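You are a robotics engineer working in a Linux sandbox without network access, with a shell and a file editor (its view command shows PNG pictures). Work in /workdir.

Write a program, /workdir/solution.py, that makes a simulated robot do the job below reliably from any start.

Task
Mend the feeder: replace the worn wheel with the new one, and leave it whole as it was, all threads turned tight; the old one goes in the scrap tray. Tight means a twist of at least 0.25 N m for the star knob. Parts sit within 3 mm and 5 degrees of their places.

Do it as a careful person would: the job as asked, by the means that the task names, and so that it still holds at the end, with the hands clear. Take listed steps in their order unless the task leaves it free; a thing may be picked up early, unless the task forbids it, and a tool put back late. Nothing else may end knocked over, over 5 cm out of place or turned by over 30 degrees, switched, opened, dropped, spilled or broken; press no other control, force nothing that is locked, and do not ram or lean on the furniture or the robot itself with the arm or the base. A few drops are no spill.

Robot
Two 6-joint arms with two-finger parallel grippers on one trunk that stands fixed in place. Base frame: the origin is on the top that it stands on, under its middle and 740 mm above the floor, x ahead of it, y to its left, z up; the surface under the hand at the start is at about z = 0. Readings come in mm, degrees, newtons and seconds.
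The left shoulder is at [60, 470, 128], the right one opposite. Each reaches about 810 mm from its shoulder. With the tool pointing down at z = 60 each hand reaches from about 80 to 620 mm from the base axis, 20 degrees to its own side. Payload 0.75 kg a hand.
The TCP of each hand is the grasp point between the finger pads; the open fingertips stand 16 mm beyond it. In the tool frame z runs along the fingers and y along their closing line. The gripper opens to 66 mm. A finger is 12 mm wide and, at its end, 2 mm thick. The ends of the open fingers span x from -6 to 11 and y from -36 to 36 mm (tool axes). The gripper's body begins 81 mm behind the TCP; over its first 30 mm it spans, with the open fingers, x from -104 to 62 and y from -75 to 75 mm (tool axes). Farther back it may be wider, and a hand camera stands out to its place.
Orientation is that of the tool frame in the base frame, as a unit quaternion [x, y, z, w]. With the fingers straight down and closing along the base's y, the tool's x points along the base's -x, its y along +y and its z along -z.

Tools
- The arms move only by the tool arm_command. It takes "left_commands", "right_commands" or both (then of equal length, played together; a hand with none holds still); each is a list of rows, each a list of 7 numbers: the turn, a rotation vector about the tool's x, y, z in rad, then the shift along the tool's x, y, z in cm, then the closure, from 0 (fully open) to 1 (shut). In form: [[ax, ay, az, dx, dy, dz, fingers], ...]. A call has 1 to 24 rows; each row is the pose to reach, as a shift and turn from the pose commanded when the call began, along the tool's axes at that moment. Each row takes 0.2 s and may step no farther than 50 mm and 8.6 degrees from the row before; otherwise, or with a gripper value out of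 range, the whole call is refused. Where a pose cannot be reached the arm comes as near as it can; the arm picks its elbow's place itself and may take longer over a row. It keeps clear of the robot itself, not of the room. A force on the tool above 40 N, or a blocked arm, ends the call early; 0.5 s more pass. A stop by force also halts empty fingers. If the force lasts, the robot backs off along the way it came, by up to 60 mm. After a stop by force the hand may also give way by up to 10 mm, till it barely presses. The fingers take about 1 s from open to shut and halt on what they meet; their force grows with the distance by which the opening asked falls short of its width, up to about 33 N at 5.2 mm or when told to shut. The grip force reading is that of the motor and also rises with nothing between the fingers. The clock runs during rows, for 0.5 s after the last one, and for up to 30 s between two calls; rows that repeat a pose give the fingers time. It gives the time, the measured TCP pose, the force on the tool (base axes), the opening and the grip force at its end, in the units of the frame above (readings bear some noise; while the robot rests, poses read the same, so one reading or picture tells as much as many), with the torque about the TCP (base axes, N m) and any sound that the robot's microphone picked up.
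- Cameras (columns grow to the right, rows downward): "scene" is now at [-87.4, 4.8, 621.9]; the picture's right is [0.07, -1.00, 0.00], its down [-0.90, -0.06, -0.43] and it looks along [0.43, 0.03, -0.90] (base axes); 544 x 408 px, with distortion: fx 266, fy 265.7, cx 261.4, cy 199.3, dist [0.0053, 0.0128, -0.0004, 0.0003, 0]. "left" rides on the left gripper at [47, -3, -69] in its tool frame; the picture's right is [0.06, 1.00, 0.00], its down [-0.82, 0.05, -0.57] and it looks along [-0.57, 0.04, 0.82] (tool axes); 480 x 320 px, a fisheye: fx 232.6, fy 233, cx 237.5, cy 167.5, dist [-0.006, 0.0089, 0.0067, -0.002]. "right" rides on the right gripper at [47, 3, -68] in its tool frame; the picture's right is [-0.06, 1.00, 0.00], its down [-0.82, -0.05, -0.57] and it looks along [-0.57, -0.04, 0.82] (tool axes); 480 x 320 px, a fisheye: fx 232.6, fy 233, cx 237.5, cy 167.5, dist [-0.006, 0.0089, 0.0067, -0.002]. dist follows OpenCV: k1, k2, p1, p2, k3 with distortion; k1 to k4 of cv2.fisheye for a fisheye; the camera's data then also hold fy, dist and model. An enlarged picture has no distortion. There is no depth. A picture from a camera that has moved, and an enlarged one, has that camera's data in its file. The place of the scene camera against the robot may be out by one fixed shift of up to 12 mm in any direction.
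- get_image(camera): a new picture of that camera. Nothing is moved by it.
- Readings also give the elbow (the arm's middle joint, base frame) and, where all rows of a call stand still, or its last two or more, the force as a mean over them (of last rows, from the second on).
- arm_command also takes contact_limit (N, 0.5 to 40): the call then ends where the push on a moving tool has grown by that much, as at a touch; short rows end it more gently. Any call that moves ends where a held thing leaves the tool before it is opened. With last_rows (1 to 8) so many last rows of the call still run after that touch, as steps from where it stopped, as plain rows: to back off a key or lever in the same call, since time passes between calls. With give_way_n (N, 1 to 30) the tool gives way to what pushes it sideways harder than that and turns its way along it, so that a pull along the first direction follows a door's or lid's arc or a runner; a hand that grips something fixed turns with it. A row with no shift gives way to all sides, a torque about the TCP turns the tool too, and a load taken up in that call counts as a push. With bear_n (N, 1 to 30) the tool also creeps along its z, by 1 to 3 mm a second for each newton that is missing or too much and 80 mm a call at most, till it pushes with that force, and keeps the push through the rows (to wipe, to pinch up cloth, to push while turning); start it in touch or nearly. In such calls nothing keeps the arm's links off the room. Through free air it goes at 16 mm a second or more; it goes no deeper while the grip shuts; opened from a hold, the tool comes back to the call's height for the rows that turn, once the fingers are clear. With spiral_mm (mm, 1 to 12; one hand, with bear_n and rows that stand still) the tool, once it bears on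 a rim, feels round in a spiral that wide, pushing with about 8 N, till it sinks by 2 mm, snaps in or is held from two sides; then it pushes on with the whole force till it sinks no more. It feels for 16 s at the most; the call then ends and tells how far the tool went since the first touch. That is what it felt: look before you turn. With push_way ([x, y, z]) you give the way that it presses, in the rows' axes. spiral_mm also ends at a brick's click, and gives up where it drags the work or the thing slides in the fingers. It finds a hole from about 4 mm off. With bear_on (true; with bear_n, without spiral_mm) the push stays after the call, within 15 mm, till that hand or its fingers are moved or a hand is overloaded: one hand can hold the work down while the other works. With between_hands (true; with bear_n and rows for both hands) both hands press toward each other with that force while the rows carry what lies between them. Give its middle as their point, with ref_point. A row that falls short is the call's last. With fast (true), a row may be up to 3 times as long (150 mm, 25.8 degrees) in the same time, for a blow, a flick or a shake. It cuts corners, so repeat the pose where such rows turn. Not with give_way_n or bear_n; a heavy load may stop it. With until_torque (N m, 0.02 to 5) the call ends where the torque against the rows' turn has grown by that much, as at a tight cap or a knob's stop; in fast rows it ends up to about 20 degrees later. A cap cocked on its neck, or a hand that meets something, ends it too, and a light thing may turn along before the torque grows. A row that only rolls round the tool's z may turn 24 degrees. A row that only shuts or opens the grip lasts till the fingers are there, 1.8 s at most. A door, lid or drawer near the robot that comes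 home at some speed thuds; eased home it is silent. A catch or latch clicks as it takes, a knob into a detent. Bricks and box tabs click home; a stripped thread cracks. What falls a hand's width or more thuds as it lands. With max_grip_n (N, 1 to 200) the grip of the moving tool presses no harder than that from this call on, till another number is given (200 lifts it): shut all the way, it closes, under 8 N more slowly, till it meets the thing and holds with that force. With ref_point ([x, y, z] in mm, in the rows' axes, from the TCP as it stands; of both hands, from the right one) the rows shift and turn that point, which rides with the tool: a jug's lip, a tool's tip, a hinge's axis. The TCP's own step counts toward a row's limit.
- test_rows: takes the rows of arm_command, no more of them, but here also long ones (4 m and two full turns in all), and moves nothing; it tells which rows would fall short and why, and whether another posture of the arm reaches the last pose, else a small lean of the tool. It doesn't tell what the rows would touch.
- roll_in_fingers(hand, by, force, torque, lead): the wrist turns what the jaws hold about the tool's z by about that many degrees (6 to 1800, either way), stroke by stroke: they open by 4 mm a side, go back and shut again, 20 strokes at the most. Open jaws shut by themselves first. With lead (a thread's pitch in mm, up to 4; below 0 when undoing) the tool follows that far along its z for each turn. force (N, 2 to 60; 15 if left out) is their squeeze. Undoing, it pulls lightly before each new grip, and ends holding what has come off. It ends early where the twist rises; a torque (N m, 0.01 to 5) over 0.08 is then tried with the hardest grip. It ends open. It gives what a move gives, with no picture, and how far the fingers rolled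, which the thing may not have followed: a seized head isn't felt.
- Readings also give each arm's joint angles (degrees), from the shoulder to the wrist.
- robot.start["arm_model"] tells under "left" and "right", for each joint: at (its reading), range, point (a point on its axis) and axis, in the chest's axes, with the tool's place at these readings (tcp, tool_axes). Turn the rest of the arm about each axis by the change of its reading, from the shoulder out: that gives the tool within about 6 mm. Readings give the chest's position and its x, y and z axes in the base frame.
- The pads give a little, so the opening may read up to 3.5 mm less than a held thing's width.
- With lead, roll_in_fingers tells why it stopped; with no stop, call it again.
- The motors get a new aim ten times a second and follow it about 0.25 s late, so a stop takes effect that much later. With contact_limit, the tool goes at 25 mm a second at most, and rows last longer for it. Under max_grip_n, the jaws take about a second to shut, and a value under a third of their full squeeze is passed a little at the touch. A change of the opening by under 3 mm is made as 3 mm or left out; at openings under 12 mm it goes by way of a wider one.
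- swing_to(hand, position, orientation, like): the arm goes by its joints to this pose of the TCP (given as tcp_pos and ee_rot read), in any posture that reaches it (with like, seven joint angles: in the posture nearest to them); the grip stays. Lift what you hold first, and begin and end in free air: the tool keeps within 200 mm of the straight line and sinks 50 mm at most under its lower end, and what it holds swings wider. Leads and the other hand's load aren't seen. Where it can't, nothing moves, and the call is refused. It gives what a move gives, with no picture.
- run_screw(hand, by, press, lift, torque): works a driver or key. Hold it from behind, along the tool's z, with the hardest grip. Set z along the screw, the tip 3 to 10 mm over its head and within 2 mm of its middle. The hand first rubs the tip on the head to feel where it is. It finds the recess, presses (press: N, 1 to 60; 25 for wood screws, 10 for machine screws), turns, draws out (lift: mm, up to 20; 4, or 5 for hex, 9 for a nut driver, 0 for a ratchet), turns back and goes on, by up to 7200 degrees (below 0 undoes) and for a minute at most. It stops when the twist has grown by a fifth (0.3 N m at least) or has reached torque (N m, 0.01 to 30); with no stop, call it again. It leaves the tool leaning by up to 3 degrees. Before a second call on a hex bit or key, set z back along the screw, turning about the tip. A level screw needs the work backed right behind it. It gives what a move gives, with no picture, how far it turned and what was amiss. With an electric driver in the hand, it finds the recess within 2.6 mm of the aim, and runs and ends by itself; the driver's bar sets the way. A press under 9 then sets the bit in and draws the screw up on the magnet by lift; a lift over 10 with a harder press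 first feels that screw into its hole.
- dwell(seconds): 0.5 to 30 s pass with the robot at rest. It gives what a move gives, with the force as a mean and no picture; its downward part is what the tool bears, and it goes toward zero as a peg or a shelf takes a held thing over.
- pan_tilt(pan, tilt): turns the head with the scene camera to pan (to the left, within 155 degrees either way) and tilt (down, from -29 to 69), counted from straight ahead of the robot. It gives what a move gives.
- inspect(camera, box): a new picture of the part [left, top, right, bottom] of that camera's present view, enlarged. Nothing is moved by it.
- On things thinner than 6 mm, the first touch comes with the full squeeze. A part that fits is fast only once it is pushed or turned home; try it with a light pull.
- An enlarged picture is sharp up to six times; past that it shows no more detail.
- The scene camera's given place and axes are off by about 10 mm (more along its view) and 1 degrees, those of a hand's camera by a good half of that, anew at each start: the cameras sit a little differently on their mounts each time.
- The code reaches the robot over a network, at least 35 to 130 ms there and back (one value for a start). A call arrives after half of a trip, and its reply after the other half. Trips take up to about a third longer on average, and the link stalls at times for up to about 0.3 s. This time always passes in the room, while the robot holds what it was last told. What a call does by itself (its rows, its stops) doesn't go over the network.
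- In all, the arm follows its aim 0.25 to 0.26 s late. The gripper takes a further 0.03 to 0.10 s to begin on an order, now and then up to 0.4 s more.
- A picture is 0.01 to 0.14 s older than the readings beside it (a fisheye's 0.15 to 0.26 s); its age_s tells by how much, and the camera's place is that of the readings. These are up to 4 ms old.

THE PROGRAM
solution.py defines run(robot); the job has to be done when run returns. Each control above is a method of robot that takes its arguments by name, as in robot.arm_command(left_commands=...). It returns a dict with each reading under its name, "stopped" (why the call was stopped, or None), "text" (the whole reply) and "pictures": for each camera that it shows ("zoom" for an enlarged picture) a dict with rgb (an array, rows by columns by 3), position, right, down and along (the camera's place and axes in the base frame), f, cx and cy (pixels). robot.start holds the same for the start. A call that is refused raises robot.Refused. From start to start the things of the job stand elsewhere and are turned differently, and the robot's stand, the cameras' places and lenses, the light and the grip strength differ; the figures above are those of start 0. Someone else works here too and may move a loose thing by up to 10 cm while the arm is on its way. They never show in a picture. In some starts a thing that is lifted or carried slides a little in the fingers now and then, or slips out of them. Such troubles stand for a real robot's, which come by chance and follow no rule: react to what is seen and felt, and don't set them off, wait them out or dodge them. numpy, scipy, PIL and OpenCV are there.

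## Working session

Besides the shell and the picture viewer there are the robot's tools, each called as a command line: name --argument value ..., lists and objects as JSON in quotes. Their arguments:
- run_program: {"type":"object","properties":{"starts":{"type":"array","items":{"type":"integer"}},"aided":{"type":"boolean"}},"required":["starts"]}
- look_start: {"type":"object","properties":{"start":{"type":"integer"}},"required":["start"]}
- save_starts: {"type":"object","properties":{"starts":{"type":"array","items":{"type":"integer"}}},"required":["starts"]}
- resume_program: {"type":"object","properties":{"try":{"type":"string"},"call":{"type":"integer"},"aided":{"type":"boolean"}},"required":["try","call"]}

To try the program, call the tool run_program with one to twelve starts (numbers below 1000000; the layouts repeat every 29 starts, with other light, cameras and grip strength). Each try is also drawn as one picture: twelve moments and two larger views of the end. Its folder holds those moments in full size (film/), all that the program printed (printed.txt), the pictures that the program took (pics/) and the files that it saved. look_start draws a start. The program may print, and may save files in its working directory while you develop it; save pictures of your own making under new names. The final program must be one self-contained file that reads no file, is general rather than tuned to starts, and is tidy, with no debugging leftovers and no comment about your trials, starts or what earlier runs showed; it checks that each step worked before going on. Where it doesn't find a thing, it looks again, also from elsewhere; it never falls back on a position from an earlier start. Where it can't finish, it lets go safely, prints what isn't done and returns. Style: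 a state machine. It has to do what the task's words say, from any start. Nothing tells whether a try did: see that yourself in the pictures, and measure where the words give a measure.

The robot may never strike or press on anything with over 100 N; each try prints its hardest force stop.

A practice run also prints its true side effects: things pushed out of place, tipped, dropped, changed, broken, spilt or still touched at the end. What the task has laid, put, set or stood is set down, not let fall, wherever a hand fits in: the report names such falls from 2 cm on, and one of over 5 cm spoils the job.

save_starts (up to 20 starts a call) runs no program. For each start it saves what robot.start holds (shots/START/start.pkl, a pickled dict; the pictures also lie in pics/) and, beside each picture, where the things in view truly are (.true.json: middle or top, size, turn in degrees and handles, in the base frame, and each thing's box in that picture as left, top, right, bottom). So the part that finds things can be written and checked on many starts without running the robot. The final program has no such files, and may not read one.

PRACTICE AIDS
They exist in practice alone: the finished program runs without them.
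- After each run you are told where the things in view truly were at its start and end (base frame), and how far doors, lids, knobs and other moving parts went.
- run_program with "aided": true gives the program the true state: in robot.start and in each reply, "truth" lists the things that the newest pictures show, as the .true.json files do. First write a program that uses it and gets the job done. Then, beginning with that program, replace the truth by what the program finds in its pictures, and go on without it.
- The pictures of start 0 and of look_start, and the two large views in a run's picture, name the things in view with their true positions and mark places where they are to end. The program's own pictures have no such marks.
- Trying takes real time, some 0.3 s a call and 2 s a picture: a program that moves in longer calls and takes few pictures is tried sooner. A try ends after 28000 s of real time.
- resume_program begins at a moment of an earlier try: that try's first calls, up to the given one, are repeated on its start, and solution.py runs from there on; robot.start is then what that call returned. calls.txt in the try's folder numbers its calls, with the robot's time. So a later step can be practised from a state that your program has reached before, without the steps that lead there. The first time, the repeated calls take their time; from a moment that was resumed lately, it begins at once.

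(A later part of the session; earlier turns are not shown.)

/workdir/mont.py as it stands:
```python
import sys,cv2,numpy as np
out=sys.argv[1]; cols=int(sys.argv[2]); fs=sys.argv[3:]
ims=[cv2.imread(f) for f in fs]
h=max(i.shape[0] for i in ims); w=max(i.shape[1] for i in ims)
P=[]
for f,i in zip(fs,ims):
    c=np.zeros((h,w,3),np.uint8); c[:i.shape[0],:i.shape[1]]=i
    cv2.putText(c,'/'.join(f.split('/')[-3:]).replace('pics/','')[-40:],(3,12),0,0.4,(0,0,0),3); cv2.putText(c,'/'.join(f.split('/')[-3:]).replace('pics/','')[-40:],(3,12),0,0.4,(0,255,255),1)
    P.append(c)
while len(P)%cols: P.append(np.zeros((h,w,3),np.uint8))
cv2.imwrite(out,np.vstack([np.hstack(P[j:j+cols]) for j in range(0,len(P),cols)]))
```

```bash
cd /workdir; cat src/d_arm.py; cat dev/exp_common.py
```

```text
# ---------------------------------------------------------------- cameras

class Lens:
    """Asks a camera for enlarged pictures of chosen points."""

    def __init__(self, robot, name):
        picture = robot.start["pictures"][name]
        self.robot, self.name = robot, name
        self.size = np.array(picture["rgb"].shape[1::-1])
        self.K = np.array([[picture["f"], 0, picture["cx"]], [0, picture.get("fy", picture["f"]), picture["cy"]], [0, 0, 1]])
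        self.dist = np.array(picture.get("dist", np.zeros(4)), float)
        self.undo = (cv2.fisheye if picture.get("model") == "fisheye" else cv2).undistortPoints

    def rays(self, pixels):
        return self.undo(np.array(pixels, float).reshape(-1, 1, 2), self.K, self.dist).reshape(-1, 2)

    def shoot(self, points, margin=8.0):
        """An enlarged picture round these points (camera frame), with a margin in mm."""
        depth = np.maximum(points[:, 2:], 20.0)
        rays = points[:, :2] / depth
        low = np.maximum((rays - margin / depth).min(0), (-1.25, -1.7))
        high = np.maximum(np.minimum((rays + margin / depth).max(0), (1.25, 0.9)), low + 0.1)
        middle, half = (low + high) / 2, max(high - low) / 2

        def misfit(box):
            corners = self.rays([(u, v) for u in np.linspace(box[0], box[2], 5) for v in np.linspace(box[1], box[3], 5)])
            a, b = corners.min(0), corners.max(0)
            return [*((a + b) / 2 - middle), (b - a)[0] / 2 - half, 0.02 * ((b - a)[1] - half)]

        bounds = np.r_[0, 0, 24, 12], np.r_[self.size - (24, 12), self.size]
        centre = np.arctan(middle) * self.K[0, 0] + self.K[:2, 2]
        box = np.clip(np.r_[centre - 20, centre + 20], bounds[0] + 1, bounds[1] - 1)
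        box = np.round(least_squares(misfit, box, bounds=bounds, max_nfev=30).x).astype(int)
        box[2:] = np.maximum(box[2:], box[:2] + (24, 12))
        picture = self.robot.inspect(camera=self.name, box=box.tolist())["pictures"]["zoom"]
        return Shot(picture)


def camera_pose(picture):
    axes = np.column_stack([picture["right"], picture["down"], picture["along"]])
    return pose(picture["position"], Rotation.from_matrix(axes).as_matrix())


# ---------------------------------------------------------------- an arm

FULL_OPENING = 66.0
JOINTS = [0, 1, 3, 4, 5, 6]
DEAD_BAND = np.radians([0.3, 0.7, 0.55, 0.22, 0.25, 0.4])


class Arm:
    """One arm with its gripper and camera. Poses are true ones: the readings as corrected by pictures."""

    def __init__(self, robot, side):
        self.robot, self.side = robot, side
        model, chest = robot.start["arm_model"][side], robot.start["chest position"]
        self.at, self.limits = np.radians(model["at"])[JOINTS], np.radians(model["range"])[JOINTS]
        self.points, self.axes = np.array(model["point"])[JOINTS] + chest, unit(np.array(model["axis"])[JOINTS])
        self.home = pose(np.add(model["tcp"], chest), Rotation.from_matrix(np.transpose(model["tool_axes"])).as_matrix())
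        self.shoulder = self.points[1]
        self.lens = Lens(robot, side)
        self.closure = 0.0
        self.sag = np.radians([0, -1.1, -0.5, 0, 0, 0])
        # What separates the true pose from the read one: joint zeros, the base's place, a local rest.
        self.error = np.zeros(16)
        self.doubt = np.diag(np.r_[np.radians([0.8, 0.8, 0.8, 2.5, 2.5, 3.5]), 15, 15, 4, np.radians(1.5), np.zeros(6)] ** 2)
        self.read = None
        self.note(robot.start)
        self.forget_aim()
        self.mount = inv(self.read) @ camera_pose(robot.start["pictures"][side])

    # -- kinematics

    def forward(self, q):
        T, axes, points = np.eye(4), [], []
        for axis, point, angle in zip(self.axes, self.points, q - self.at):
            axes.append(T[:3, :3] @ axis)
            points.append(carry(T, point))
            R = rot(axis * angle)
            T = T @ pose(point - R @ point, R)
        T = T @ self.home
        return T, np.vstack([np.cross(axes, T[:3, 3] - np.array(points)).T, np.transpose(axes)])

    def inverse(self, T, q):
        for _ in range(25):
            reached, jacobian = self.forward(q)
            miss = gap(reached, T)
            if norm(miss * LEVER) < 0.01:
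                break
            weighted = jacobian * LEVER[:, None]
            step = np.linalg.solve(weighted.T @ weighted + 4 * np.eye(6), weighted.T @ (miss * LEVER))
            q = q + step * min(1.0, 0.4 / np.abs(step).max())
        return q

    # -- readings and their correction

    def note(self, reply):
        read = pose(reply[self.side + "_tcp_pos"], Rotation.from_quat(reply[self.side + "_ee_rot"]).as_matrix())
        if self.read is not None:
            travel = norm(gap(self.read, read)[:3])
            self.doubt[10:, 10:] += spread(0.1, 0.03) * (travel + 1)
        self.read, self.reply = read, reply
        self.q = self.inverse(read, np.radians(reply[self.side + "_joint angles"])[JOINTS])
        self.opening = reply[self.side + "_finger_gap"]
        self.force = np.array(reply[self.side + "_force"])

    def error_terms(self, q):
        T, jacobian = self.forward(q)
        base = np.c_[np.eye(6)[:, :3], np.r_[np.cross(UP, T[:3, 3] - (200, 0, 0)), UP]]
        return np.c_[jacobian, base, np.eye(6)]

    @property
    def tool(self):
        return nudged(self.read, self.error_terms(self.q) @ self.error)

    @property
    def camera(self):
        return self.tool @ self.mount

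    def lever_terms(self, point):
        """How the error terms show at a point that rides with the tool."""
        shift = np.eye(6)
        shift[:3, 3:] = np.cross(point - self.tool[:3, 3], np.eye(3))
        return shift @ self.error_terms(self.q)

    def doubt_in_view(self, T):
        """The covariance, in the camera's frame, of a thing known to stand at T."""
        H = np.kron(np.eye(2), self.camera[:3, :3].T) @ self.lever_terms(T[:3, 3])
        return H @ self.doubt @ H.T

    def correct(self, fit, known, axes=slice(None)):
        """Learn from a thing that the fit shows and that is known to stand at a pose, along these axes."""
        for _ in range(2):
            turn = np.kron(np.eye(2), self.camera[:3, :3])
            seen = self.camera @ fit.T
            H = self.lever_terms(seen[:3, 3])[axes]
            noise = (turn @ fit.cov @ turn.T)[axes][:, axes]
            gain = self.doubt @ H.T @ inv(H @ self.doubt @ H.T + noise)
            if _ == 0:
                before = self.error.copy()
            self.error = before + gain @ (gap(seen, known)[axes] + H @ (self.error - before))
        self.doubt = self.doubt - gain @ H @ self.doubt

    def joints_for(self, T):
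        """The joint readings at which the tool truly stands at T."""
        q = self.inverse(T, self.q)
        for _ in range(2):
            step = self.error_terms(q) @ self.error
            q = self.inverse(pose(T[:3, 3] - step[:3], rot(-step[3:]) @ T[:3, :3]), q)
        return q

    def forget_aim(self):
        """After a call that moved the commanded pose by itself, take it to lie amid the joints' play."""
        self.aim = self.forward(self.q + self.sag)[0]

    # -- motion

    def play(self, aims, closure=None, **options):
        """Command a list of poses, one a row. Returns why the call was stopped, if it was."""
        self.closure = self.closure if closure is None else closure
        rows = []
        for aim in aims:
            step = inv(self.aim) @ aim
            rows.append([*map(float, rotvec(step[:3, :3])), *map(float, step[:3, 3] / 10), float(self.closure)])
        reply = self.robot.arm_command(**{self.side + "_commands": rows}, **options)
        self.note(reply)
        self.aim = aims[-1]
        if reply["stopped"]:
            self.forget_aim()
        return reply["stopped"]

    def aim_for(self, q, start=None, share=1.0):
        """The command that brings the joints to q, allowing for their sag and friction."""
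        way = q - (self.q if start is None else start)
        return self.forward(q + self.sag + share * DEAD_BAND * np.clip(way / np.radians(0.15), -1, 1))[0]

    def learn_sag(self, before):
        moved = self.q - before
        lag = self.inverse(self.aim, self.q) - self.q
        sure = np.abs(moved) > np.radians(0.4)
        self.sag[sure] += 0.6 * (lag - DEAD_BAND * np.sign(moved) - self.sag)[sure]

    def move(self, goal, step=25.0, **options):
        """Go to a pose in a straight line, by rows of at most step mm."""
        start, q0, q1 = self.tool, self.q, self.joints_for(goal)
        a, b = self.forward(q0)[0], self.forward(q1)[0]
        way = gap(a, b)
        count = int(np.ceil(max(norm(way[:3]) / step, np.degrees(norm(way[3:])) / 7, 1)))
        aims, q = [], q0
        for k in range(1, count + 1):
            last, q = q, self.inverse(nudged(a, way * k / count), q)
            aims.append(self.aim_for(q, last))
        aims = bridged([self.aim] + aims) + aims[-1:]
        for first in range(0, len(aims), 24):
            stopped = self.play(aims[first:first + 24], **options)
            if stopped:
                return stopped
        self.learn_sag(q0)

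    def miss(self, goal, held=np.eye(4)):
        """What is left to go for a frame that rides with the tool (mm and degrees)."""
        return gap(self.tool @ held, goal) * (1, 1, 1, 57.3, 57.3, 57.3)

    def settle(self, goal, tolerance, held=np.eye(4), tries=10):
        """Close in on a pose, against the joints' friction, till each axis is within its tolerance."""
        for _ in range(tries):
            if norm(self.miss(goal, held) / tolerance) < 1:
                return True
            before = self.q
            need = self.joints_for(goal @ inv(held)) - before
            lag = self.inverse(self.aim, before) - before
            effect = norm(self.forward(before)[1] * (np.r_[1, 1, 1, 57.3, 57.3, 57.3] / tolerance)[:, None], axis=0)
            active = np.abs(need) * effect > 0.3
            edge = self.sag + 0.7 * DEAD_BAND * np.sign(need)
            lag = np.where((edge - lag) * need > 0, edge, lag) * active + lag * ~active
            aim = self.forward(before + lag + 0.8 * need * active)[0]
            if self.play(bridged([self.aim, aim]) + [aim]):
                return False
            self.learn_sag(before)
        return norm(self.miss(goal, held) / tolerance) < 1

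    def grip(self, opening, **options):
        """Set the fingers' opening (0 shuts them) and wait for them."""
        self.play([self.aim] * 6, float(np.clip(1 - opening / FULL_OPENING, 0, 1)), **options)

    # -- seeing

    def shoot(self, points, margin=8.0):
        return self.lens.shoot(carry(inv(self.camera), points), margin)

    def blockers(self):
        return placed(Fingers(self.opening).hull(), inv(self.mount), 1.0)


LEVER = np.array([1, 1, 1, 200, 200, 200])


def bridged(aims):
    """The poses after the first, with more in between where a step is too long for one row."""
    rows = []
    for a, b in zip(aims, aims[1:]):
        way = gap(a, b)
        count = int(np.ceil(max(norm(way[:3]) / 48, np.degrees(norm(way[3:])) / 8.3, 1)))
        rows += [nudged(a, way * k / count) for k in range(1, count + 1)]
    return rows

import pickle, time
np.set_printoptions(precision=2, suppress=True, linewidth=220)
def deg6(v): return np.r_[v[:3],np.degrees(v[3:])]
FITS=[]
def keep(tag,*fits):
    FITS.append((tag,[dict(model=type(f.model).__name__,T=f.T,share=f.share,blockers=f.blockers,pics=[dict(rgb=s.raw,f=s.f,cx=s.centre[0],cy=s.centre[1]) for s in f.shots]) for f in fits]))
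    pickle.dump(FITS,open('fits.pkl','wb'))
_si=Shot.__init__
def _init(self,p): _si(self,p); self.raw=p['rgb']
Shot.__init__=_init
def quat(T): return Rotation.from_matrix(T[:3,:3]).as_quat().tolist()
def swing(arm,T):
    aim=arm.aim_for(arm.joints_for(T),share=0)
    arm.note(arm.robot.swing_to(hand=arm.side,position=aim[:3,3].tolist(),orientation=quat(aim))); arm.aim=aim
def best(model,shots,T,doubt,blockers,search,turns=(0,),depths=(0,)):
    ray=unit(T[:3,3])
    c=[Fit(model,shots,nudged(T,np.r_[ray*d,0,0,0]),doubt,blockers,search,turns,reach=max(2,min(6,search/2))) for d in depths]
    return max(c,key=lambda f:f.share)
def calibrate(arm):
    T=inv(arm.mount); fing=Fingers(arm.opening)
    shot=arm.lens.shoot(carry(T,[[0,-48,0],[0,48,0],[9,0,16],[-15,0,-10]]),12)
    f=best(fing,[shot],T,spread(6,0.6),[],14,depths=(-8,0,8))
    f=Fit(fing,[shot],nudged(T,np.r_[gap(T,f.T)[:3],0,0,0]),spread(6,0.6),reach=1.5)
    arm.mount=inv(f.T); print('mount',arm.mount[:3,3],f.share)
def see_feeder(arm,F,parts,first=False,held=[]):
    C=inv(arm.camera); shot=arm.shoot(carry(F,Feeder.bounds),20 if first else 6)
    def bl(T): return arm.blockers()+[b for m,P in parts for b in placed(m.hull,T@P,1.5)]+[b for m,P in held for b in placed(m.hull,inv(arm.mount)@P,2)]
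    T=C@F
    if first: f=best(Feeder(),[shot],T,spread(20,5),bl(T),25,(-6,-3,0,3,6),(-15,0,15))
    else: f=best(Feeder(),[shot],T,spread(5,2),bl(T),4)
    f=Fit(Feeder(),[shot],f.T,spread(20,5),bl(f.T),reach=1.5)
    print('  feeder %.2f %d'%(f.share,f.count),'surprise',deg6(gap(arm.camera@f.T,F)),'sd',deg6(np.sqrt(np.diag(f.cov))))
    arm.correct(f,F); keep('feeder',f); return f
def see_part(arm,model,W,search=5,turns=(0,),doubt=spread(5,3),blockers=[],tag='part'):
    shot=arm.shoot(carry(W,model.bounds),search+4); T=inv(arm.camera)@W
    f=best(model,[shot],T,doubt,arm.blockers()+blockers,search,turns)
    keep(tag,f); print('  ',model.name,'%.2f %d'%(f.share,f.count),'sd',deg6(np.sqrt(np.diag(f.cov))))
    return f
def txt(r): return ' | '.join(l for l in r['text'].split('\n') if not any(l.startswith(k) for k in ('left_','chest','head','right_elbow','right_ee')))
def roll_aims(aim,deg):
    n=int(np.ceil(abs(deg)/22)); return [aim@flat(yaw=-deg*k/n) for k in range(1,n+1)]
def roll(arm,deg,**o): return arm.play(roll_aims(arm.aim,deg),**o)
TOL=np.array([.7,.7,1,.7,.7,1])
def show(T): return deg6(gap(np.eye(4),T))
class Fake:
    def __init__(s,robot,n):
        s._r=robot; s.start=pickle.load(open(f'/workdir/shots/{n}/start.pkl','rb'))
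    def __getattr__(s,k): return getattr(s._r,k)
def restore(robot,n,path,side='right'):
    R=Arm(Fake(robot,n),side); R.read=None; R.note(robot.start if side+'_tcp_pos' in robot.start else robot.dwell(seconds=0.5))
    R.error,R.doubt,R.mount,R.aim,R.sag,F=pickle.load(open(path,'rb'))[:6]; return R,F
def save(R,F,*more): pickle.dump((R.error,R.doubt,R.mount,R.aim,R.sag,F,*more),open('state.pkl','wb'))
def status(R,F,tag): print(tag,deg6(gap(downward(0,0,0,0),inv(F)@R.tool)),'gap',R.opening,'F',R.force,'T',R.reply[R.side+'_torque'],R.reply['stopped'],R.reply.get('sound'))
def truth(R,name): return [(t.get('centre'),t.get('yaw')) for t in R.reply.get('truth',[]) if name in t['name']]
SN=[]
def snap(R,W,bounds,tag,margin=8):
    shot=R.shoot(carry(W,bounds),margin); SN.append(dict(tag=tag,T=inv(R.camera)@W,blockers=R.blockers(),pic=dict(rgb=shot.raw,f=shot.f,cx=shot.centre[0],cy=shot.centre[1]))); pickle.dump(SN,open('snaps.pkl','wb'))
LOG=[]
_pl=Arm.play
def _play(self,aims,*a,**o):
    r=_pl(self,aims,*a,**o)
    LOG.append((self.side,self.q.copy(),self.inverse(aims[-1],self.q),np.r_[self.reply.get(self.side+'_mean force',self.force),self.reply[self.side+'_torque']],self.forward(self.q)[1],r)); pickle.dump(LOG,open('log.pkl','wb')); return r
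Arm.play=_play
```

```bash
cd /workdir; for f in dev/e3.py dev/e4.py dev/e5.py dev/e6.py dev/e7.py dev/lib.py; do echo "#### $f"; cat $f; done
```

```text
#### dev/e3.py
def run(robot):
    R,L=Arm(robot,'right'),Arm(robot,'left')
    T={t['name']:t for t in robot.start['truth'] if 'centre' in t}
    F=flat(*T['strap feeder']['centre'][:2],0,T['strap feeder']['yaw'])
    swing(L,downward(250,400,250,180)); swing(R,downward(200,-250,200,-90)); calibrate(R)
    parts=[(Plate,flat(z=60)),(Knob,flat(68,0,67)),(Wheel,flat(-28,0,34))]
    R.move(F@downward(40,0,160,0)); see_feeder(R,F,parts,True)
    R.move(F@downward(68,0,120,0)); see_feeder(R,F,parts)
    f=see_part(R,Knob(),F@flat(68,0,67)); K=inv(F)@R.camera@f.T; print(show(K))
    R.grip(50)
    def st(tag): print(tag,deg6(gap(downward(0,0,0,0),inv(F)@R.tool)),'gap',R.opening,'F',R.force,'T',R.reply['right_torque'],R.reply['stopped'],R.reply.get('sound'))
    g=F@downward(68,0,88,-72); R.move(g,step=8)
    for k in range(40):
        if k%3==0:
            g=F@downward(68,0,K[2,3]+21,-72); R.settle(g,TOL*1.5,tries=4)
        R.play([R.aim],1.0); z0=R.tool[2,3]; a0=R.aim; st('shut')
        up=R.aim_for(R.joints_for(raised(R.tool,5)))
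        R.play([up]+roll_aims(up,144)); st('r144')
        if R.tool[2,3]-z0>3:
            print('OFF?',k); R.move(raised(R.tool,15),step=5); st('up')
            if R.tool[2,3]-z0>10: break
        R.play([a0@flat(yaw=-144)]*2); R.play([R.aim],1-48/66); roll(R,-144); st('back')
        f=see_part(R,Knob(),F@K,turns=range(-36,36,9)); K=inv(F)@R.camera@f.T; print(k,'free',show(K),[ (t.get('centre'),t.get('yaw')) for t in R.reply.get('truth',[]) if 'knob' in t['name']])
    robot.get_image(camera='right')
    R.move(F@downward(68,0,130,0)); robot.get_image(camera='right')
    f=see_part(R,Knob(),R.tool@inv(downward(0,0,21,0)),turns=range(-36,36,9)); print('in hand',show(downward(0,0,21,0)@R.mount@f.T))
    pickle.dump((R.error,R.doubt,R.mount,R.aim,R.sag,F),open('state.pkl','wb'))
#### dev/e4.py
def run(robot):
    R,F=restore(robot,0,'/workdir/runs/010_start0/state.pkl'); R.closure=1.0
    st=lambda t: status(R,F,t)
    R.move(downward(150,-210,130,-97)); R.move(downward(150,-210,40,-97)); print(R.tool[:3,3])
    for z in (26,22,18,14):
        R.move(downward(150,-210,z,-97),step=3); print(z,R.tool[:3,3],R.force)
    R.grip(52); print(R.tool[:3,3]); R.move(downward(150,-210,80,-97))
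    f=see_part(R,Knob(),flat(150,-210,0),8,turns=range(-36,36,9)); print(show(R.camera@f.T),truth(R,'knob'))
    R.move(downward(150,-210,130,-97))
    parts=[(Plate,flat(z=60)),(Wheel,flat(-28,0,34))]
    R.move(F@downward(-4.5,0,130,90)); see_feeder(R,F,parts,True)
    f=see_part(R,Plate(),F@flat(z=60),3); P=inv(F)@R.camera@f.T; print('plate',show(P))
    snap(R,F@flat(68,0,60),Knob.bounds,'stud')
    R.grip(38)
    g=F@downward(-4.5,-2.5,87,90); R.move(g,step=8); R.settle(g,TOL); st('at handle'); see_feeder(R,F,parts)
    R.grip(0); st('gripped')
    for h in (5,10,15,25,45):
        R.move(raised(g,h),step=4); st('lift%d'%h)
    f=see_part(R,Plate(),F@flat(z=105),5); print('plate',show(inv(F)@R.camera@f.T)); held=R.mount@f.T
    robot.get_image(camera='right')
    g=flat(250,-290,0,-180)@inv(held)
    R.move(raised(g,110)); R.move(raised(g,15))
    for z in (4,0,-4,-8):
        R.move(raised(g,z),step=3); print(z,(R.tool@held)[:3,3],R.force)
    R.grip(40); R.move(raised(g,60))
    f=see_part(R,Plate(),flat(250,-290,0,-180),8); print(show(R.camera@f.T),truth(R,'plate'))
    R.move(raised(g,110)); R.grip(66)
    parts=[(Wheel,flat(-28,0,34))]
    for p in ((-28,0,130,90),(-28,0,110,45),(-28,0,100,0)):
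        R.move(F@downward(*p)); see_feeder(R,F,parts); snap(R,F@flat(-28,0,34),Wheel.bounds,'worn'); snap(R,F,Feeder.bounds,'feeder')
    g=F@downward(-28.1-2.5,0,55,0); R.move(g,step=8); R.settle(g,TOL); st('at wheel')
    R.grip(0); st('gripped')
    for h in (5,10,15,25,45,70):
        R.move(raised(g,h),step=4); st('lift%d'%h)
    snap(R,R.tool@inv(downward(-2.5,0,21,0)),Wheel.bounds,'wornheld'); robot.get_image(camera='right')
    R.move(downward(330,-60,125,-97)); R.move(downward(330,-60,35,-97)); R.move(downward(330,-60,16,-97),step=3); R.grip(66); R.move(downward(330,-60,70,-97))
    snap(R,flat(330,-62,0),Wheel.bounds,'worntable',14); R.move(downward(330,-60,125,-97))
    for p in ((-28,0,130,90),(-28,-20,100,60),(-28,0,100,0),(-10,0,95,-45)):
        R.move(F@downward(*p)); see_feeder(R,F,[]); snap(R,F@flat(-28,0,34),Wheel.bounds,'shaft'); snap(R,F@flat(68,0,60),Knob.bounds,'stud'); snap(R,F,Feeder.bounds,'feeder')
    for p in ((267,-178,130,-97),(267,-178,70,-40),(267,-178,45,-130)):
        R.move(downward(*p)); snap(R,flat(267,-178,0,-40),Wheel.bounds,'new',14)
    save(R,F)
#### dev/e5.py
def on_table(R,model,W,turns):
    f=see_part(R,model,W,8,turns=turns); S=R.camera@f.T
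    R.correct(f,flat(S[0,3],S[1,3],0,yaw_of(S)),[2,3,4]); S=R.camera@f.T; print('table',show(S)); return flat(S[0,3],S[1,3],0,yaw_of(S))
def insert(R,F,model,H,seat,entry,parts,depth):
    st=lambda t: print(t,R.miss(F@seat,H),'F',R.force,'T',R.reply['right_torque'],R.reply['stopped'],R.reply.get('sound'))
    for h in (entry+10,entry+3):
        R.move(raised(F@seat,h)@inv(H),step=20)
        see_feeder(R,F,parts,h>entry+5,[(model,H)]); f=see_part(R,model,R.tool@H,2,doubt=spread(2,2)); H=R.mount@f.T; print('H',show(downward(0,0,0,0)@H))
    print(R.settle(raised(F@seat,entry+2),np.array([.5,.5,1.5,.5,.5,.7]),H)); st('hover')
    for h in depth:
        R.move(raised(F@seat,h)@inv(H),step=2); st('h%d'%h)
    return H
def run(robot):
    R,F=restore(robot,0,'/workdir/runs/011_start0/state.pkl')
    st=lambda t: status(R,F,t)
    R.move(downward(267,-178,70,-130))
    W=on_table(R,Wheel(),flat(267,-178,0,-130),(0,))
    G_=downward(-2.5,0,21,0); R.move(W@G_,step=8); R.settle(W@G_,TOL); R.grip(0); R.move(raised(W@G_,30),step=8)
    f=see_part(R,Wheel(),R.tool@inv(G_),3); H=R.mount@f.T; print('H',show(G_@H))
    R.move(raised(W@G_,90))
    H=insert(R,F,Wheel(),H,flat(-28.1,0,34),37,[],(32,26,22,16,8,2,-1))
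    R.grip(66); R.move(raised(R.tool,50)); f=see_part(R,Wheel(),F@flat(-28.1,0,34),3); print(show(inv(F)@R.camera@f.T))
    W=flat(256,-289,0,180); G_=downward(-4.5,-2.5,27,90); R.move(raised(W@G_,90)); R.move(raised(W@G_,45))
    W=on_table(R,Plate(),W,(0,)); R.grip(40); R.move(W@G_,step=8); R.settle(W@G_,TOL); R.grip(0); R.move(raised(W@G_,30),step=8)
    f=see_part(R,Plate(),R.tool@inv(G_),3); H=R.mount@f.T; print('H',show(G_@H))
    R.move(raised(W@G_,95))
    parts=[(Wheel,flat(-28,0,34))]
    H=insert(R,F,Plate(),H,flat(0,0,60),18,parts,(15,12,8,4,0,-2))
    R.grip(40); R.move(raised(R.tool,50)); f=see_part(R,Plate(),F@flat(0,0,60),3); print(show(inv(F)@R.camera@f.T))
    W=flat(150,-206,0,-160); G_=downward(0,0,21,0); R.move(raised(W@G_,100)); R.move(raised(W@G_,45))
    W=on_table(R,Knob(),W,range(-36,36,9)); R.grip(50); R.move(W@G_,step=8); R.settle(W@G_,TOL); R.grip(0); R.move(raised(W@G_,30),step=8)
    f=see_part(R,Knob(),R.tool@inv(G_),3,(-8,0,8)); H=R.mount@f.T; print('H',show(G_@H))
    R.move(raised(W@G_,95)); R.move(F@downward(68,0,125,0))
    parts.append((Plate,flat(z=60)))
    H=insert(R,F,Knob(),H,flat(68,0,67,72),11,parts,(10,8,6))
    save(R,F,H)
#### dev/e6.py
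def run(robot):
    R=Arm(robot,'right')
    swing(R,downward(250,-200,120,-120))
    def rep(t):
        j=np.array(R.reply['right_joint angles'])[JOINTS]; T=R.forward(np.radians(j))[0]
        print(t,j,'cmd',np.degrees(R.inverse(R.aim,R.q))-j,R.reply['right_tcp_pos'],R.reply['right_ee_rot'],deg6(gap(T,R.read)))
    for k in range(4): R.play([R.aim]*2,0.3*(k%2)); rep('noop')
    for d in (1,-1):
        q=R.inverse(R.aim,R.q)
        for k in range(1,11):
            R.play([R.forward(q+d*k*np.radians(0.2))[0]]*2); rep('step%d'%d)
    for k in range(8):
        R.move(downward(250+10*k,-200+20*k,120-8*k,-120+15*k)); rep('move')
    p=robot.get_image(camera='right'); print({k:v for k,v in p['pictures']['right'].items() if k!='rgb'}); print(p['text'])
#### dev/e7.py
def run(robot):
    R,F=restore(robot,0,'/workdir/runs/012_start0/state.pkl'); R.closure=1.0
    H=pickle.load(open('/workdir/runs/012_start0/state.pkl','rb'))[6]
    parts=[(Wheel,flat(-28,0,34)),(Plate,flat(z=60))]
    seat=flat(68,0,67,72)
    def st(t): print(t,show(inv(F)@R.tool@H),'gap',R.opening,'F',R.force,'T',R.reply['right_torque'],R.reply['stopped'],R.reply.get('sound'),truth(R,'knob'))
    R.move(raised(F@seat,24)@inv(H))
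    see_feeder(R,F,parts,False,[(Knob,H)]); f=see_part(R,Knob(),R.tool@H,2,doubt=spread(2,2)); H=R.mount@f.T
    print(R.settle(raised(F@seat,20),np.array([.6,.6,2,.7,.7,2]),H)); st('hover')
    R.move(raised(F@seat,9)@inv(H),step=1.5); st('down')
    R.move(raised(F@seat,5)@inv(H),step=1.5); st('down')
    for k in range(4): roll(R,-36); st('roll')
    for k in range(22):
        R.play([R.aim],1-48/66); roll(R,144)
        f=see_part(R,Knob(),F@flat(68,0,74-.4*k),3,turns=range(-36,36,9)); K=inv(F)@R.camera@f.T; print(k,'free',show(K),truth(R,'knob'))
        g=F@downward(68,0,K[2,3]+21,72)
        if norm(R.miss(g)/np.array([1.5,1.5,2,1,1,5]))>1: R.settle(g,np.array([1,1,2,1,1,3]),tries=3)
        R.play([R.aim],1.0); st('shut')
        n=18; s=R.play([R.aim@flat(yaw=144*i/n) for i in range(1,n+1)],until_torque=0.3); st('turned')
        if s: print(txt(R.reply)); break
    save(R,F,H)
    for k in range(3): R.play([R.aim]*3); st('rest')
    for k in range(10):
        R.play([R.aim@flat(yaw=1.5)]*3); st('more')
        if abs(R.reply['right_torque'][2])>0.8: break
    R.play([R.aim],1-48/66); st('open')
    f=see_part(R,Knob(),F@flat(68,0,67),3,turns=range(-36,36,9)); K=inv(F)@R.camera@f.T; print(k,'free',show(K),truth(R,'knob'))
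    R.move(raised(R.tool,60))
#### dev/lib.py
import glob,pickle,json,os,sys,time
_src=''.join(open(f).read() for f in sorted(glob.glob('/workdir/src/[a-z]_*.py')))
exec(compile(_src,'/tmp/all.py','exec')); open('/tmp/all.py','w').write(_src)
np.set_printoptions(precision=2, suppress=True, linewidth=220)
def camT(p): return pose(p['position'],Rotation.from_matrix(np.column_stack([p['right'],p['down'],p['along']])).as_matrix())
def loadpic(path):
    p=json.load(open(path[:-4]+'.json')); p['rgb']=cv2.imread(path)[...,::-1].copy(); return p
def toolT(r,h): return pose(r[h+'_tcp_pos'],Rotation.from_quat(r[h+'_ee_rot']).as_matrix())
def deg6(v): return np.r_[v[:3],np.degrees(v[3:])]
def draw(fits,k=0,scale=2,text=''):
    shot=fits[0].shots[k]
    im=cv2.resize(shot.rgb[...,::-1].clip(0,255).astype(np.uint8),None,fx=scale,fy=scale,interpolation=cv2.INTER_CUBIC)
    for f in fits:
        P,px,n,kinds,w=visible_outline(f.model,f.T,shot,f.blockers)
        if not len(P): continue
        off,cl=seek_edges(shot,px,n,kinds,2.0)
        for p,o,c in zip(px,off,cl):
            cv2.circle(im,tuple(np.round(((p+0.5)*scale-0.5)*16).astype(int)),20,(0,255,0) if abs(o)<1.3 and c>0.25 else (255,0,255),-1,cv2.LINE_AA,4)
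    text=text+' '+' '.join(f'{f.share:.2f}/{f.count}' for f in fits)
    cv2.putText(im,text,(4,16),0,0.5,(0,0,0),3); cv2.putText(im,text,(4,16),0,0.5,(0,255,255),1)
    return im
def sheet(ims,cols,out='/tmp/a.png'):
    h=max(i.shape[0] for i in ims); w=max(i.shape[1] for i in ims); P=[]
    for i in ims:
        c=np.zeros((h,w,3),np.uint8); c[:i.shape[0],:i.shape[1]]=i; P.append(c)
    while len(P)%cols: P.append(np.zeros((h,w,3),np.uint8))
    cv2.imwrite(out,np.vstack([np.hstack(P[j:j+cols]) for j in range(0,len(P),cols)]))
def calib(make,keys,fits,iters=6,mm=(1.5,1.0,0.7,0.5,0.5,0.5,0.5,0.5),prior=3.0):
    """joint fit of G[keys] and the poses"""
    for it in range(iters):
        m0=make(); ms=[]
        for k in keys:
            G[k]+=1e-4; ms.append(make()); G[k]-=1e-4
        H=np.eye(len(keys))/prior**2; b=np.zeros(len(keys)); tot=[]
        for f in fits:
            f.model=m0
            for _ in range(2): f.refine(f.T,inv(spread(20,8)),mm[it])
            Js=[];offs=[];ws=[]
            for shot in f.shots:
                eye=inv(f.T)[:3,3]; rows=m0.outline(eye); allP=carry(f.T,rows[:,:3])
                P,px,n,kinds,w=visible_outline(m0,f.T,shot,f.blockers)
                if not len(P): continue
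                idx=np.argmin(((P[:,None]-allP[None])**2).sum(2),1)
                reach=max(2,mm[it]*shot.f/np.median(P[:,2])); off,cl=seek_edges(shot,px,n,kinds,reach)
                pull=np.c_[n,-np.sum(n*P[:,:2],1)/P[:,2]]*shot.f/P[:,2:]
                Jg=[]
                for k,m in zip(keys,ms):
                    G[k]+=1e-4; r2=m.outline(eye); G[k]-=1e-4
                    Jg.append(np.sum(pull*(carry(f.T,r2[idx,:3])-P),1)/1e-4 if r2.shape==rows.shape else np.zeros(len(P)))
                Js.append(np.c_[pull,np.cross(P-f.T[:3,3],pull),np.array(Jg).T]); offs.append(off); ws.append(w*cl/(1+(off/(reach/3))**2)**2)
            J=np.vstack(Js); off=np.concatenate(offs); w=np.concatenate(ws)
            A=J.T@(J*w[:,None]); r=J.T@(w*off); A[:6,:6]+=inv(spread(20,8))
            S=A[6:,:6]@inv(A[:6,:6]); H+=A[6:,6:]-S@A[:6,6:]; b+=r[6:]-S@r[:6]; tot.append(f.share)
        d=np.linalg.solve(H,b)
        for k,v in zip(keys,d): G[k]+=float(v)*1.3
        print(it,'share %.3f'%np.mean(tot),' '.join(f'{k}={G[k]:.2f}' for k in keys))
    print('sd',np.sqrt(np.diag(inv(H))))

def truth_of(n):
    T={}
    for f in glob.glob(f'/workdir/shots/{n}/pics/*.true.json'):
        d=json.load(open(f)); d=d if isinstance(d,list) else d.get('things',d)
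        T.update({t['name']:t for t in d if 'centre' in t})
    return T
```

```bash
cd /workdir; cat runs/011_start0/printed.txt | cut -c1-260 | head -120; echo; tail -30 runs/014_start0/printed.txt | cut -c1-260
```

```text
[ 150.3  -209.73   38.3 ]
26 [ 150.1  -208.98   26.78] [0.4 0.2 4.1]
22 [ 149.46 -210.     21.98] [-0.4  0.8  5.4]
18 [ 149.48 -209.82   21.77] [-1.2 -2.  18.6]
14 [ 149.91 -208.72   21.53] [-1.5 -5.5 28.5]
[ 151.93 -210.07   15.47]
   star knob 0.95 128 sd [0.2  0.19 0.43 0.64 0.72 0.45]
[ 149.97 -206.35   -0.54    0.18   -0.22  -16.89] [([151.0, -207.0, 10.0], -160.0)]
  feeder 0.98 167 surprise [ 0.6  -0.43  0.22 -0.28 -0.25 -0.07] sd [0.12 0.19 0.17 0.28 0.15 0.12]
   bridge plate 0.93 197 sd [0.08 0.12 0.25 0.58 0.19 0.09]
plate [ 0.24  0.09 59.75 -0.3   0.07 -0.06]
at handle [-4.47 -2.53 86.35 -0.1  -0.14 89.78] gap 38.2 F [ 1.1  7.8 -1. ] T [-0.07, -0.04, 0.01] None None
  feeder 0.93 147 surprise [-0.11  0.41  0.13 -0.01  0.27  0.12] sd [0.12 0.19 0.14 0.26 0.11 0.1 ]
gripped [-4.71 -2.18 86.74 -0.25 -0.02 89.9 ] gap 24.2 F [-0.2  1.6  0.4] T [0.15, -0.08, 0.06] None None
lift5 [-4.03 -2.01 88.25 -0.4  -0.39 89.9 ] gap 24.2 F [ 1.2  4.3 -4.2] T [0.21, 0.02, 0.08] None None
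lift10 [-4.18 -2.65 92.66 -0.5  -0.31 89.81] gap 24.2 F [ 1.9  4.9 -7.3] T [0.17, -0.12, 0.03] None None
lift15 [-4.1  -2.66 97.78 -0.67 -0.5  89.83] gap 24.2 F [-0.4  1.9 -6.3] T [0.19, -0.08, 0.02] None None
lift25 [ -4.06  -2.48 106.17  -0.59  -0.39  89.86] gap 24.2 F [ 0.9  1.9 -6.2] T [0.12, 0.04, 0.01] None None
lift45 [ -3.65  -2.48 129.94  -0.43  -0.36  89.95] gap 24.2 F [ 0.1  0.9 -5. ] T [0.16, 0.03, 0.05] None None
   bridge plate 1.00 85 sd [0.37 0.51 0.38 2.06 0.43 0.16]
plate [  1.03   0.15 103.42   0.37  -0.16  -0.01]
4 [ 249.8  -291.52    4.04] [ 1.  -0.7  2.8]
0 [ 250.08 -290.09    0.81] [ 3.5  1.5 11. ]
-4 [ 250.14 -290.15    0.72] [-6.6 -5.4 19.3]
-8 [ 250.5  -289.44   -0.01] [-8.6 -8.2 30.3]
   bridge plate 1.00 238 sd [0.08 0.1  0.22 0.52 0.18 0.09]
[ 256.02 -288.98    0.97   -0.18    0.96  179.66] [([259.0, -288.0, 13.0], -180.0)]
  feeder 0.98 191 surprise [ 0.13 -0.77 -0.28 -0.14 -0.19 -0.15] sd [0.09 0.13 0.13 0.22 0.11 0.09]
  feeder 0.99 186 surprise [-0.1   0.92  0.42  0.18  0.16  0.23] sd [0.09 0.12 0.13 0.16 0.15 0.12]
  feeder 0.99 168 surprise [-0.09  0.15 -0.09  0.27  0.06  0.19] sd [0.09 0.11 0.15 0.12 0.24 0.16]
at wheel [-31.58  -0.18  53.52   0.06   0.21  -0.09] gap 65.9 F [ 3.1 12.2 -0.9] T [-0.15, -0.03, -0.04] None None
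gripped [-31.49  -0.18  53.62  -0.11   0.36  -0.26] gap 51.1 F [ 1.5  7.3 -0.4] T [-0.04, -0.04, -0.06] None None
lift5 [-31.64   0.18  59.65  -0.01  -0.04  -0.07] gap 51.1 F [ 1.4  7.9 -4.4] T [0.0, 0.12, -0.09] None None
lift10 [-31.12   0.03  60.16  -0.08  -0.13  -0.07] gap 51.1 F [ 3.1 10.6 -7.4] T [0.26, -0.13, -0.01] None None
lift15 [-31.28  -0.41  64.47  -0.25  -0.14  -0.05] gap 51.1 F [ 0.4  5.4 -9.8] T [0.34, -0.12, -0.04] None None
lift25 [-29.26  -0.62  78.29  -0.23  -0.46  -0.01] gap 51.1 F [ 1.1  2.  -7.4] T [0.21, 0.03, 0.02] None None
lift45 [-30.5   -0.61  98.7   -0.32  -0.55  -0.11] gap 51.1 F [-0.5  0.6 -5.5] T [0.16, 0.02, -0.01] None None
lift70 [-30.74  -0.47 123.55  -0.21  -0.05  -0.04] gap 51.1 F [ 2.2  6.  -4. ] T [-0.01, 0.0, 0.03] None None
  feeder 0.99 203 surprise [ 0.15 -0.43 -0.23 -0.2   0.03 -0.19] sd [0.09 0.13 0.14 0.22 0.11 0.09]
  feeder 0.99 200 surprise [ 0.33  1.02  1.57  0.43 -0.07 -0.  ] sd [0.08 0.11 0.1  0.18 0.11 0.1 ]
  feeder 0.99 172 surprise [-0.33 -0.47 -1.4  -0.09  0.04  0.02] sd [0.09 0.11 0.15 0.12 0.24 0.15]
  feeder 0.98 198 surprise [ 0.27  0.35 -0.09  0.09 -0.11 -0.  ] sd [0.1  0.13 0.14 0.14 0.14 0.12]

turned [ 68.07   0.14  66.61   0.18   0.63 -70.32] gap 35.5 F [2.3 8.2 1.2] T [-0.32, -0.02, 0.17] None None [([172.0, -74.0, 79.0], -90.0)]
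   star knob 0.78 107 sd [0.19 0.12 0.31 0.6  0.77 0.44]
12 free [67.99 -0.87 67.51 -0.04  0.01  6.56] [([172.0, -74.0, 79.0], -91.0)]
shut [67.73 -0.92 68.11 -0.95  0.23 72.96] gap 33.9 F [-0.5 -2.   0.7] T [0.23, -0.15, -0.04] None None [([172.0, -74.0, 79.0], -91.0)]
turned [ 67.77   0.66  67.61   0.37   0.64 -70.89] gap 33.9 F [ 0.7  2.9 -0.5] T [-0.28, 0.14, 0.1] None None [([172.0, -74.0, 78.0], 125.0)]
   star knob 0.78 106 sd [0.19 0.13 0.34 0.63 0.76 0.44]
13 free [67.51 -0.5  67.09  0.05  0.12  8.62] [([172.0, -74.0, 78.0], 125.0)]
shut [68.22 -0.56 66.77 -0.72  0.68 72.37] gap 35.1 F [1.1 6.5 0.3] T [0.06, -0.04, -0.1] None None [([172.0, -74.0, 78.0], 125.0)]
turned [ 67.94  -0.68  66.18  -0.09   0.87 -70.67] gap 34.3 F [-1.5  1.5 -1.2] T [-0.18, -0.15, 0.16] None None [([172.0, -74.0, 78.0], -14.0)]
   star knob 0.77 102 sd [0.18 0.13 0.35 0.67 0.76 0.44]
14 free [68.01 -0.65 66.95 -0.03 -0.19 10.63] [([172.0, -74.0, 78.0], -14.0)]
shut [68.5   0.2  67.33 -1.01 -0.05 72.14] gap 35.9 F [-0.4 -5.8  2.9] T [0.15, 0.07, -0.1] None None [([172.0, -74.0, 78.0], -14.0)]
turned [69.22  0.72 67.66 -0.81 -0.24 44.2 ] gap 34.3 F [-0.6 -0.6  0.5] T [-0.11, 0.1, -0.47] stopped in row 5 (right hand): the torque grew by the amount asked; the commanded pose is now the measured one None [([172.0, -74.0, 77.0], -31.0)]
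time: 563.4 | right_tcp_pos: [169.9, -67.5, 89.7] | right_force: [-0.6, -0.6, 0.5] | right_torque: [-0.11, 0.1, -0.47] | right_finger_gap: 34.3 | right_finger_force: 27.6 | right_joint angles: [75.3, 15.0, 0.0, 97.2, -1.4, 66.6, -55.1] | right joints allow a t
rest [69.2   0.67 67.66 -0.91 -0.15 44.46] gap 34.3 F [-1.5 -1.5  0. ] T [0.06, 0.03, -0.33] None None [([172.0, -74.0, 77.0], -31.0)]
rest [69.18  0.74 67.64 -0.74 -0.15 44.56] gap 34.3 F [-0.1 -1.1 -0.3] T [0.12, 0.0, -0.31] None None [([172.0, -74.0, 77.0], -31.0)]
rest [69.18  0.74 67.64 -0.74 -0.14 44.67] gap 34.3 F [-0.1 -1.7 -1. ] T [0.14, 0.02, -0.28] None None [([172.0, -74.0, 77.0], -31.0)]
more [69.27  0.72 67.75 -0.63 -0.39 44.46] gap 34.3 F [ 0.9 -1.   0.9] T [0.2, 0.12, 0.38] None None [([172.0, -74.0, 77.0], -31.0)]
more [69.21  0.7  67.64 -0.63 -0.24 43.54] gap 34.3 F [2.3 5.3 4. ] T [-0.37, 0.03, 0.54] None None [([172.0, -74.0, 77.0], -32.0)]
more [69.12  0.61 67.64 -0.61 -0.25 42.15] gap 34.3 F [1.7 4.3 4.4] T [-0.34, 0.01, 0.54] None None [([172.0, -74.0, 77.0], -33.0)]
more [69.08  0.65 67.63 -0.51 -0.19 40.61] gap 34.3 F [2.8 2.6 0.9] T [-0.32, 0.09, 0.61] None None [([172.0, -74.0, 77.0], -34.0)]
more [69.19  0.6  67.65 -0.65 -0.21 39.33] gap 34.3 F [ 0.3 -5.4  0.8] T [0.35, -0.2, 0.57] None None [([172.0, -74.0, 77.0], -35.0)]
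more [69.05  0.63 67.63 -0.55 -0.14 37.69] gap 34.3 F [1.  1.4 0.7] T [-0.12, -0.14, 0.59] None None [([172.0, -74.0, 77.0], -36.0)]
more [69.06  0.55 67.63 -0.53 -0.16 36.36] gap 34.3 F [0.8 3.  1.1] T [-0.2, -0.01, 0.66] None None [([172.0, -74.0, 77.0], -37.0)]
more [69.06  0.57 67.64 -0.5  -0.17 34.92] gap 34.3 F [2.1 2.3 1.6] T [-0.21, 0.06, 0.69] None None [([172.0, -74.0, 77.0], -38.0)]
more [69.16  0.59 67.64 -0.48 -0.19 33.74] gap 34.3 F [ 1.2 -0.2 -1.3] T [-0.03, 0.04, 0.74] None None [([172.0, -74.0, 77.0], -39.0)]
more [69.13  0.56 67.64 -0.55 -0.12 32.31] gap 34.3 F [-0.2  1.5  1.9] T [-0.14, -0.12, 0.73] None None [([172.0, -74.0, 77.0], -40.0)]
open [68.85  0.21 67.44 -0.6  -0.07 30.56] gap 48.4 F [-0.1 -0.4  0.2] T [-0.13, 0.09, 0.1] None None [([172.0, -74.0, 77.0], -40.0)]
   star knob 0.73 106 sd [0.16 0.14 0.38 0.72 0.57 0.46]
9 free [ 68.12  -0.29  67.13   0.22  -0.82 -15.16] [([172.0, -74.0, 77.0], -40.0)]
```

View /workdir/start0/pics/000_scene.png

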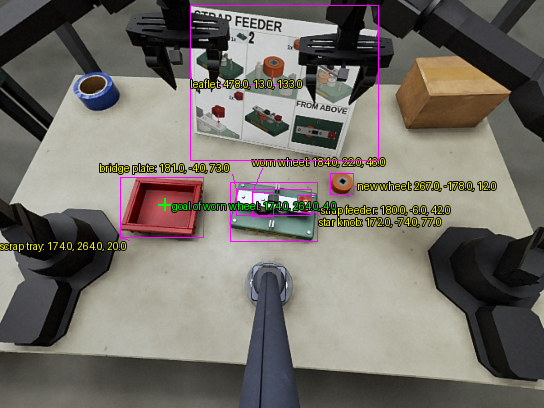

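```bash
cd /workdir; git -C . status 2>/dev/null | head -1; mv src/d_arm.py src/e_arm.py; mv src/cc_cameras.py src/d_cameras.py; cat > /tmp/tr.py <<'E'
import glob,json,numpy as np
for n in range(29):
    T={}
    for f in glob.glob(f'/workdir/shots/{n}/pics/*.true.json'):
        d=json.load(open(f)); d=d if isinstance(d,list) else d.get('things',d)
        T.update({t['name']:t for t in d if 'centre' in t})
    s=''
    for k in ('strap feeder','star knob','new wheel','scrap tray','leaflet'):
        t=T.get(k); s+=f" {k[:6]} "+(f"({t['centre'][0]:4.0f},{t['centre'][1]:4.0f},{t.get('yaw',0):4.0f})" if t else ' none           ')
    print(f'{n:2d}',s,[k for k in T if k not in ('strap feeder','star knob','new wheel','scrap tray','leaflet','bridge plate','worn wheel')])
E
python3 /tmp/tr.py; python3 mont.py /tmp/m1.png 4 $(for n in 1 2 4 5 7 9 11 13 20 24 26 28; do ls shots/$n/pics/*scene.png; done)
```

```text
 0  strap  ( 180,  -6, -97) star k ( 172, -74, -97) new wh ( 267,-178, -40) scrap  ( 174, 264, -91) leafle ( 478,  13,-100) []
 1  strap  ( 346,  -7, -85) star k ( 353, -75, -85) new wh ( 237,-209,-149) scrap  ( 147, 194, -83) leafle ( 578, -40, -91) []
 2  strap  ( 229,-100, -94) star k ( 224,-168, -94) new wh ( 188,-271, -33) scrap   none            leafle ( 437,-110, -92) ['tape roll', 'supplies carton']
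 3  strap  ( 180, -68, -68) star k ( 206,-131, -68) new wh ( 137,-321,  84) scrap  ( 181, 214,-118) leafle ( 499,-109, -81) ['supplies carton']
 4  strap  ( 194,  83,-118) star k ( 163,  23,-118) new wh ( 260,-137, -46) scrap  ( 236, 354,-117) leafle ( 531, 154, -81) []
 5  strap  ( 203,-139, -96) star k ( 196,-207, -96) new wh ( 412,-341,-161) scrap   none            leafle ( 521, -49, -96) ['tape roll', 'supplies carton']
 6  strap  ( 157, -19,-106) star k ( 138, -84,-106) new wh ( 376,-182,-146) scrap  ( 215, 290, -88) leafle ( 533,  92, -84) []
 7  strap  ( 263,-103,-107) star k ( 244,-168,-107) new wh ( 123,-124, 118) scrap  ( 136, 130, -92) leafle ( 478, -50, -94) ['supplies carton']
 8  strap  ( 329,  -7,-114) star k ( 302, -70,-114) new wh ( 314,-200,  25) scrap  ( 351, 217, -97) leafle ( 557,  66, -87) []
 9  strap  ( 193,  51,-122) star k ( 158,  -7,-122) new wh ( 225,-154, -57) scrap  ( 273, 308, -89) leafle ( 491, -34, -93) []
10  strap  ( 183, -31, -40) star k ( 235, -75, -40) new wh ( 283,-201,   3) scrap  ( 260, 235, -86) leafle ( 505,-128,-101) []
11  strap  ( 329,  21, -62) star k ( 361, -39, -62) new wh ( 150,  40,-136) scrap  ( 242, 309, -94) leafle ( 563, -75, -90) ['tape roll']
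12  strap  ( 141, -49, -91) star k ( 139,-117, -91) new wh ( 279,  -1, -61) scrap  ( 222, 254, -69) leafle ( 449, -53, -95) []
13  strap  ( 307, -45, -41) star k ( 358, -90, -41) new wh ( 229,-342,  88) scrap  ( 237, 241,-101) leafle ( 548,  10, -91) ['supplies carton']
14  strap  ( 203, -33,-169) star k ( 136, -46,-169) new wh ( 268,-175, -52) scrap  ( 223, 247, -67) leafle ( 510,  96, -94) []
15  strap  ( 151,   1, -98) star k ( 141, -67, -98) new wh (  87,-287, 175) scrap  ( 267, 228, -79) leafle ( 416,-157,-106) []
16  strap  ( 309, -83, -82) star k ( 319,-150, -82) new wh ( 171,-200,-146) scrap  ( 220, 197, -71) leafle ( 545,-111, -94) ['supplies carton']
17  strap  ( 199, -47, -53) star k ( 240,-101, -53) new wh ( 206,-353, -17) scrap  ( 151, 204,-123) leafle ( 476,-105, -87) ['supplies carton']
18  strap  ( 225,-100, -81) star k ( 236,-167, -81) new wh ( 198,-342,  13) scrap  ( 219, 155,-113) leafle ( 516, -74, -94) ['supplies carton']
19  strap  ( 344, -48, -98) star k ( 334,-115, -98) new wh ( 117,-198,   3) scrap  ( 243, 232,-111) leafle ( 552,  -9, -86) ['supplies carton']
20  strap  ( 158,-161,-176) star k (  90,-166,-176) new wh ( 276,-356, -38) scrap  ( 264, 155, -71) leafle ( 515,-132, -84) ['supplies carton', 'tape roll']
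21  strap  ( 261, -45,-103) star k ( 246,-111,-103) new wh ( 108,-159, 144) scrap  ( 232, 188,-115) leafle ( 486, -52, -82) []
22  strap  ( 213, -57,-102) star k ( 200,-123,-102) new wh ( 199,-257, 134) scrap  ( 142, 187, -76) leafle ( 461,-189, -82) []
23  strap  ( 285,  10, -50) star k ( 328, -42, -50) new wh ( 126,-103,  -2) scrap  ( 231, 269, -88) leafle ( 534,  13, -84) []
24  strap  ( 193, -33,-100) star k ( 181,-100,-100) new wh ( 259,-213, -26) scrap  ( 204, 267, -86) leafle ( 465,-118, -76) []
25  strap  ( 263, -31,-120) star k ( 229, -90,-120) new wh ( 241,-298,-160) scrap  ( 254, 247,-115) leafle ( 561,  15, -88) []
26  strap  ( 149, -79,-108) star k ( 128,-144,-108) new wh ( 348,  38,-100) scrap  ( 220, 257, -80) leafle ( 516,  71, -95) []
27  strap  ( 196, -36,-100) star k ( 184,-103,-100) new wh ( 203,-249,  85) scrap  ( 252, 225, -85) leafle ( 518,  25, -82) []
28  strap  ( 303, -67, -76) star k ( 319,-133, -76) new wh (  86,  50,-101) scrap  ( 237, 302, -83) leafle ( 514,  38, -91) []
```

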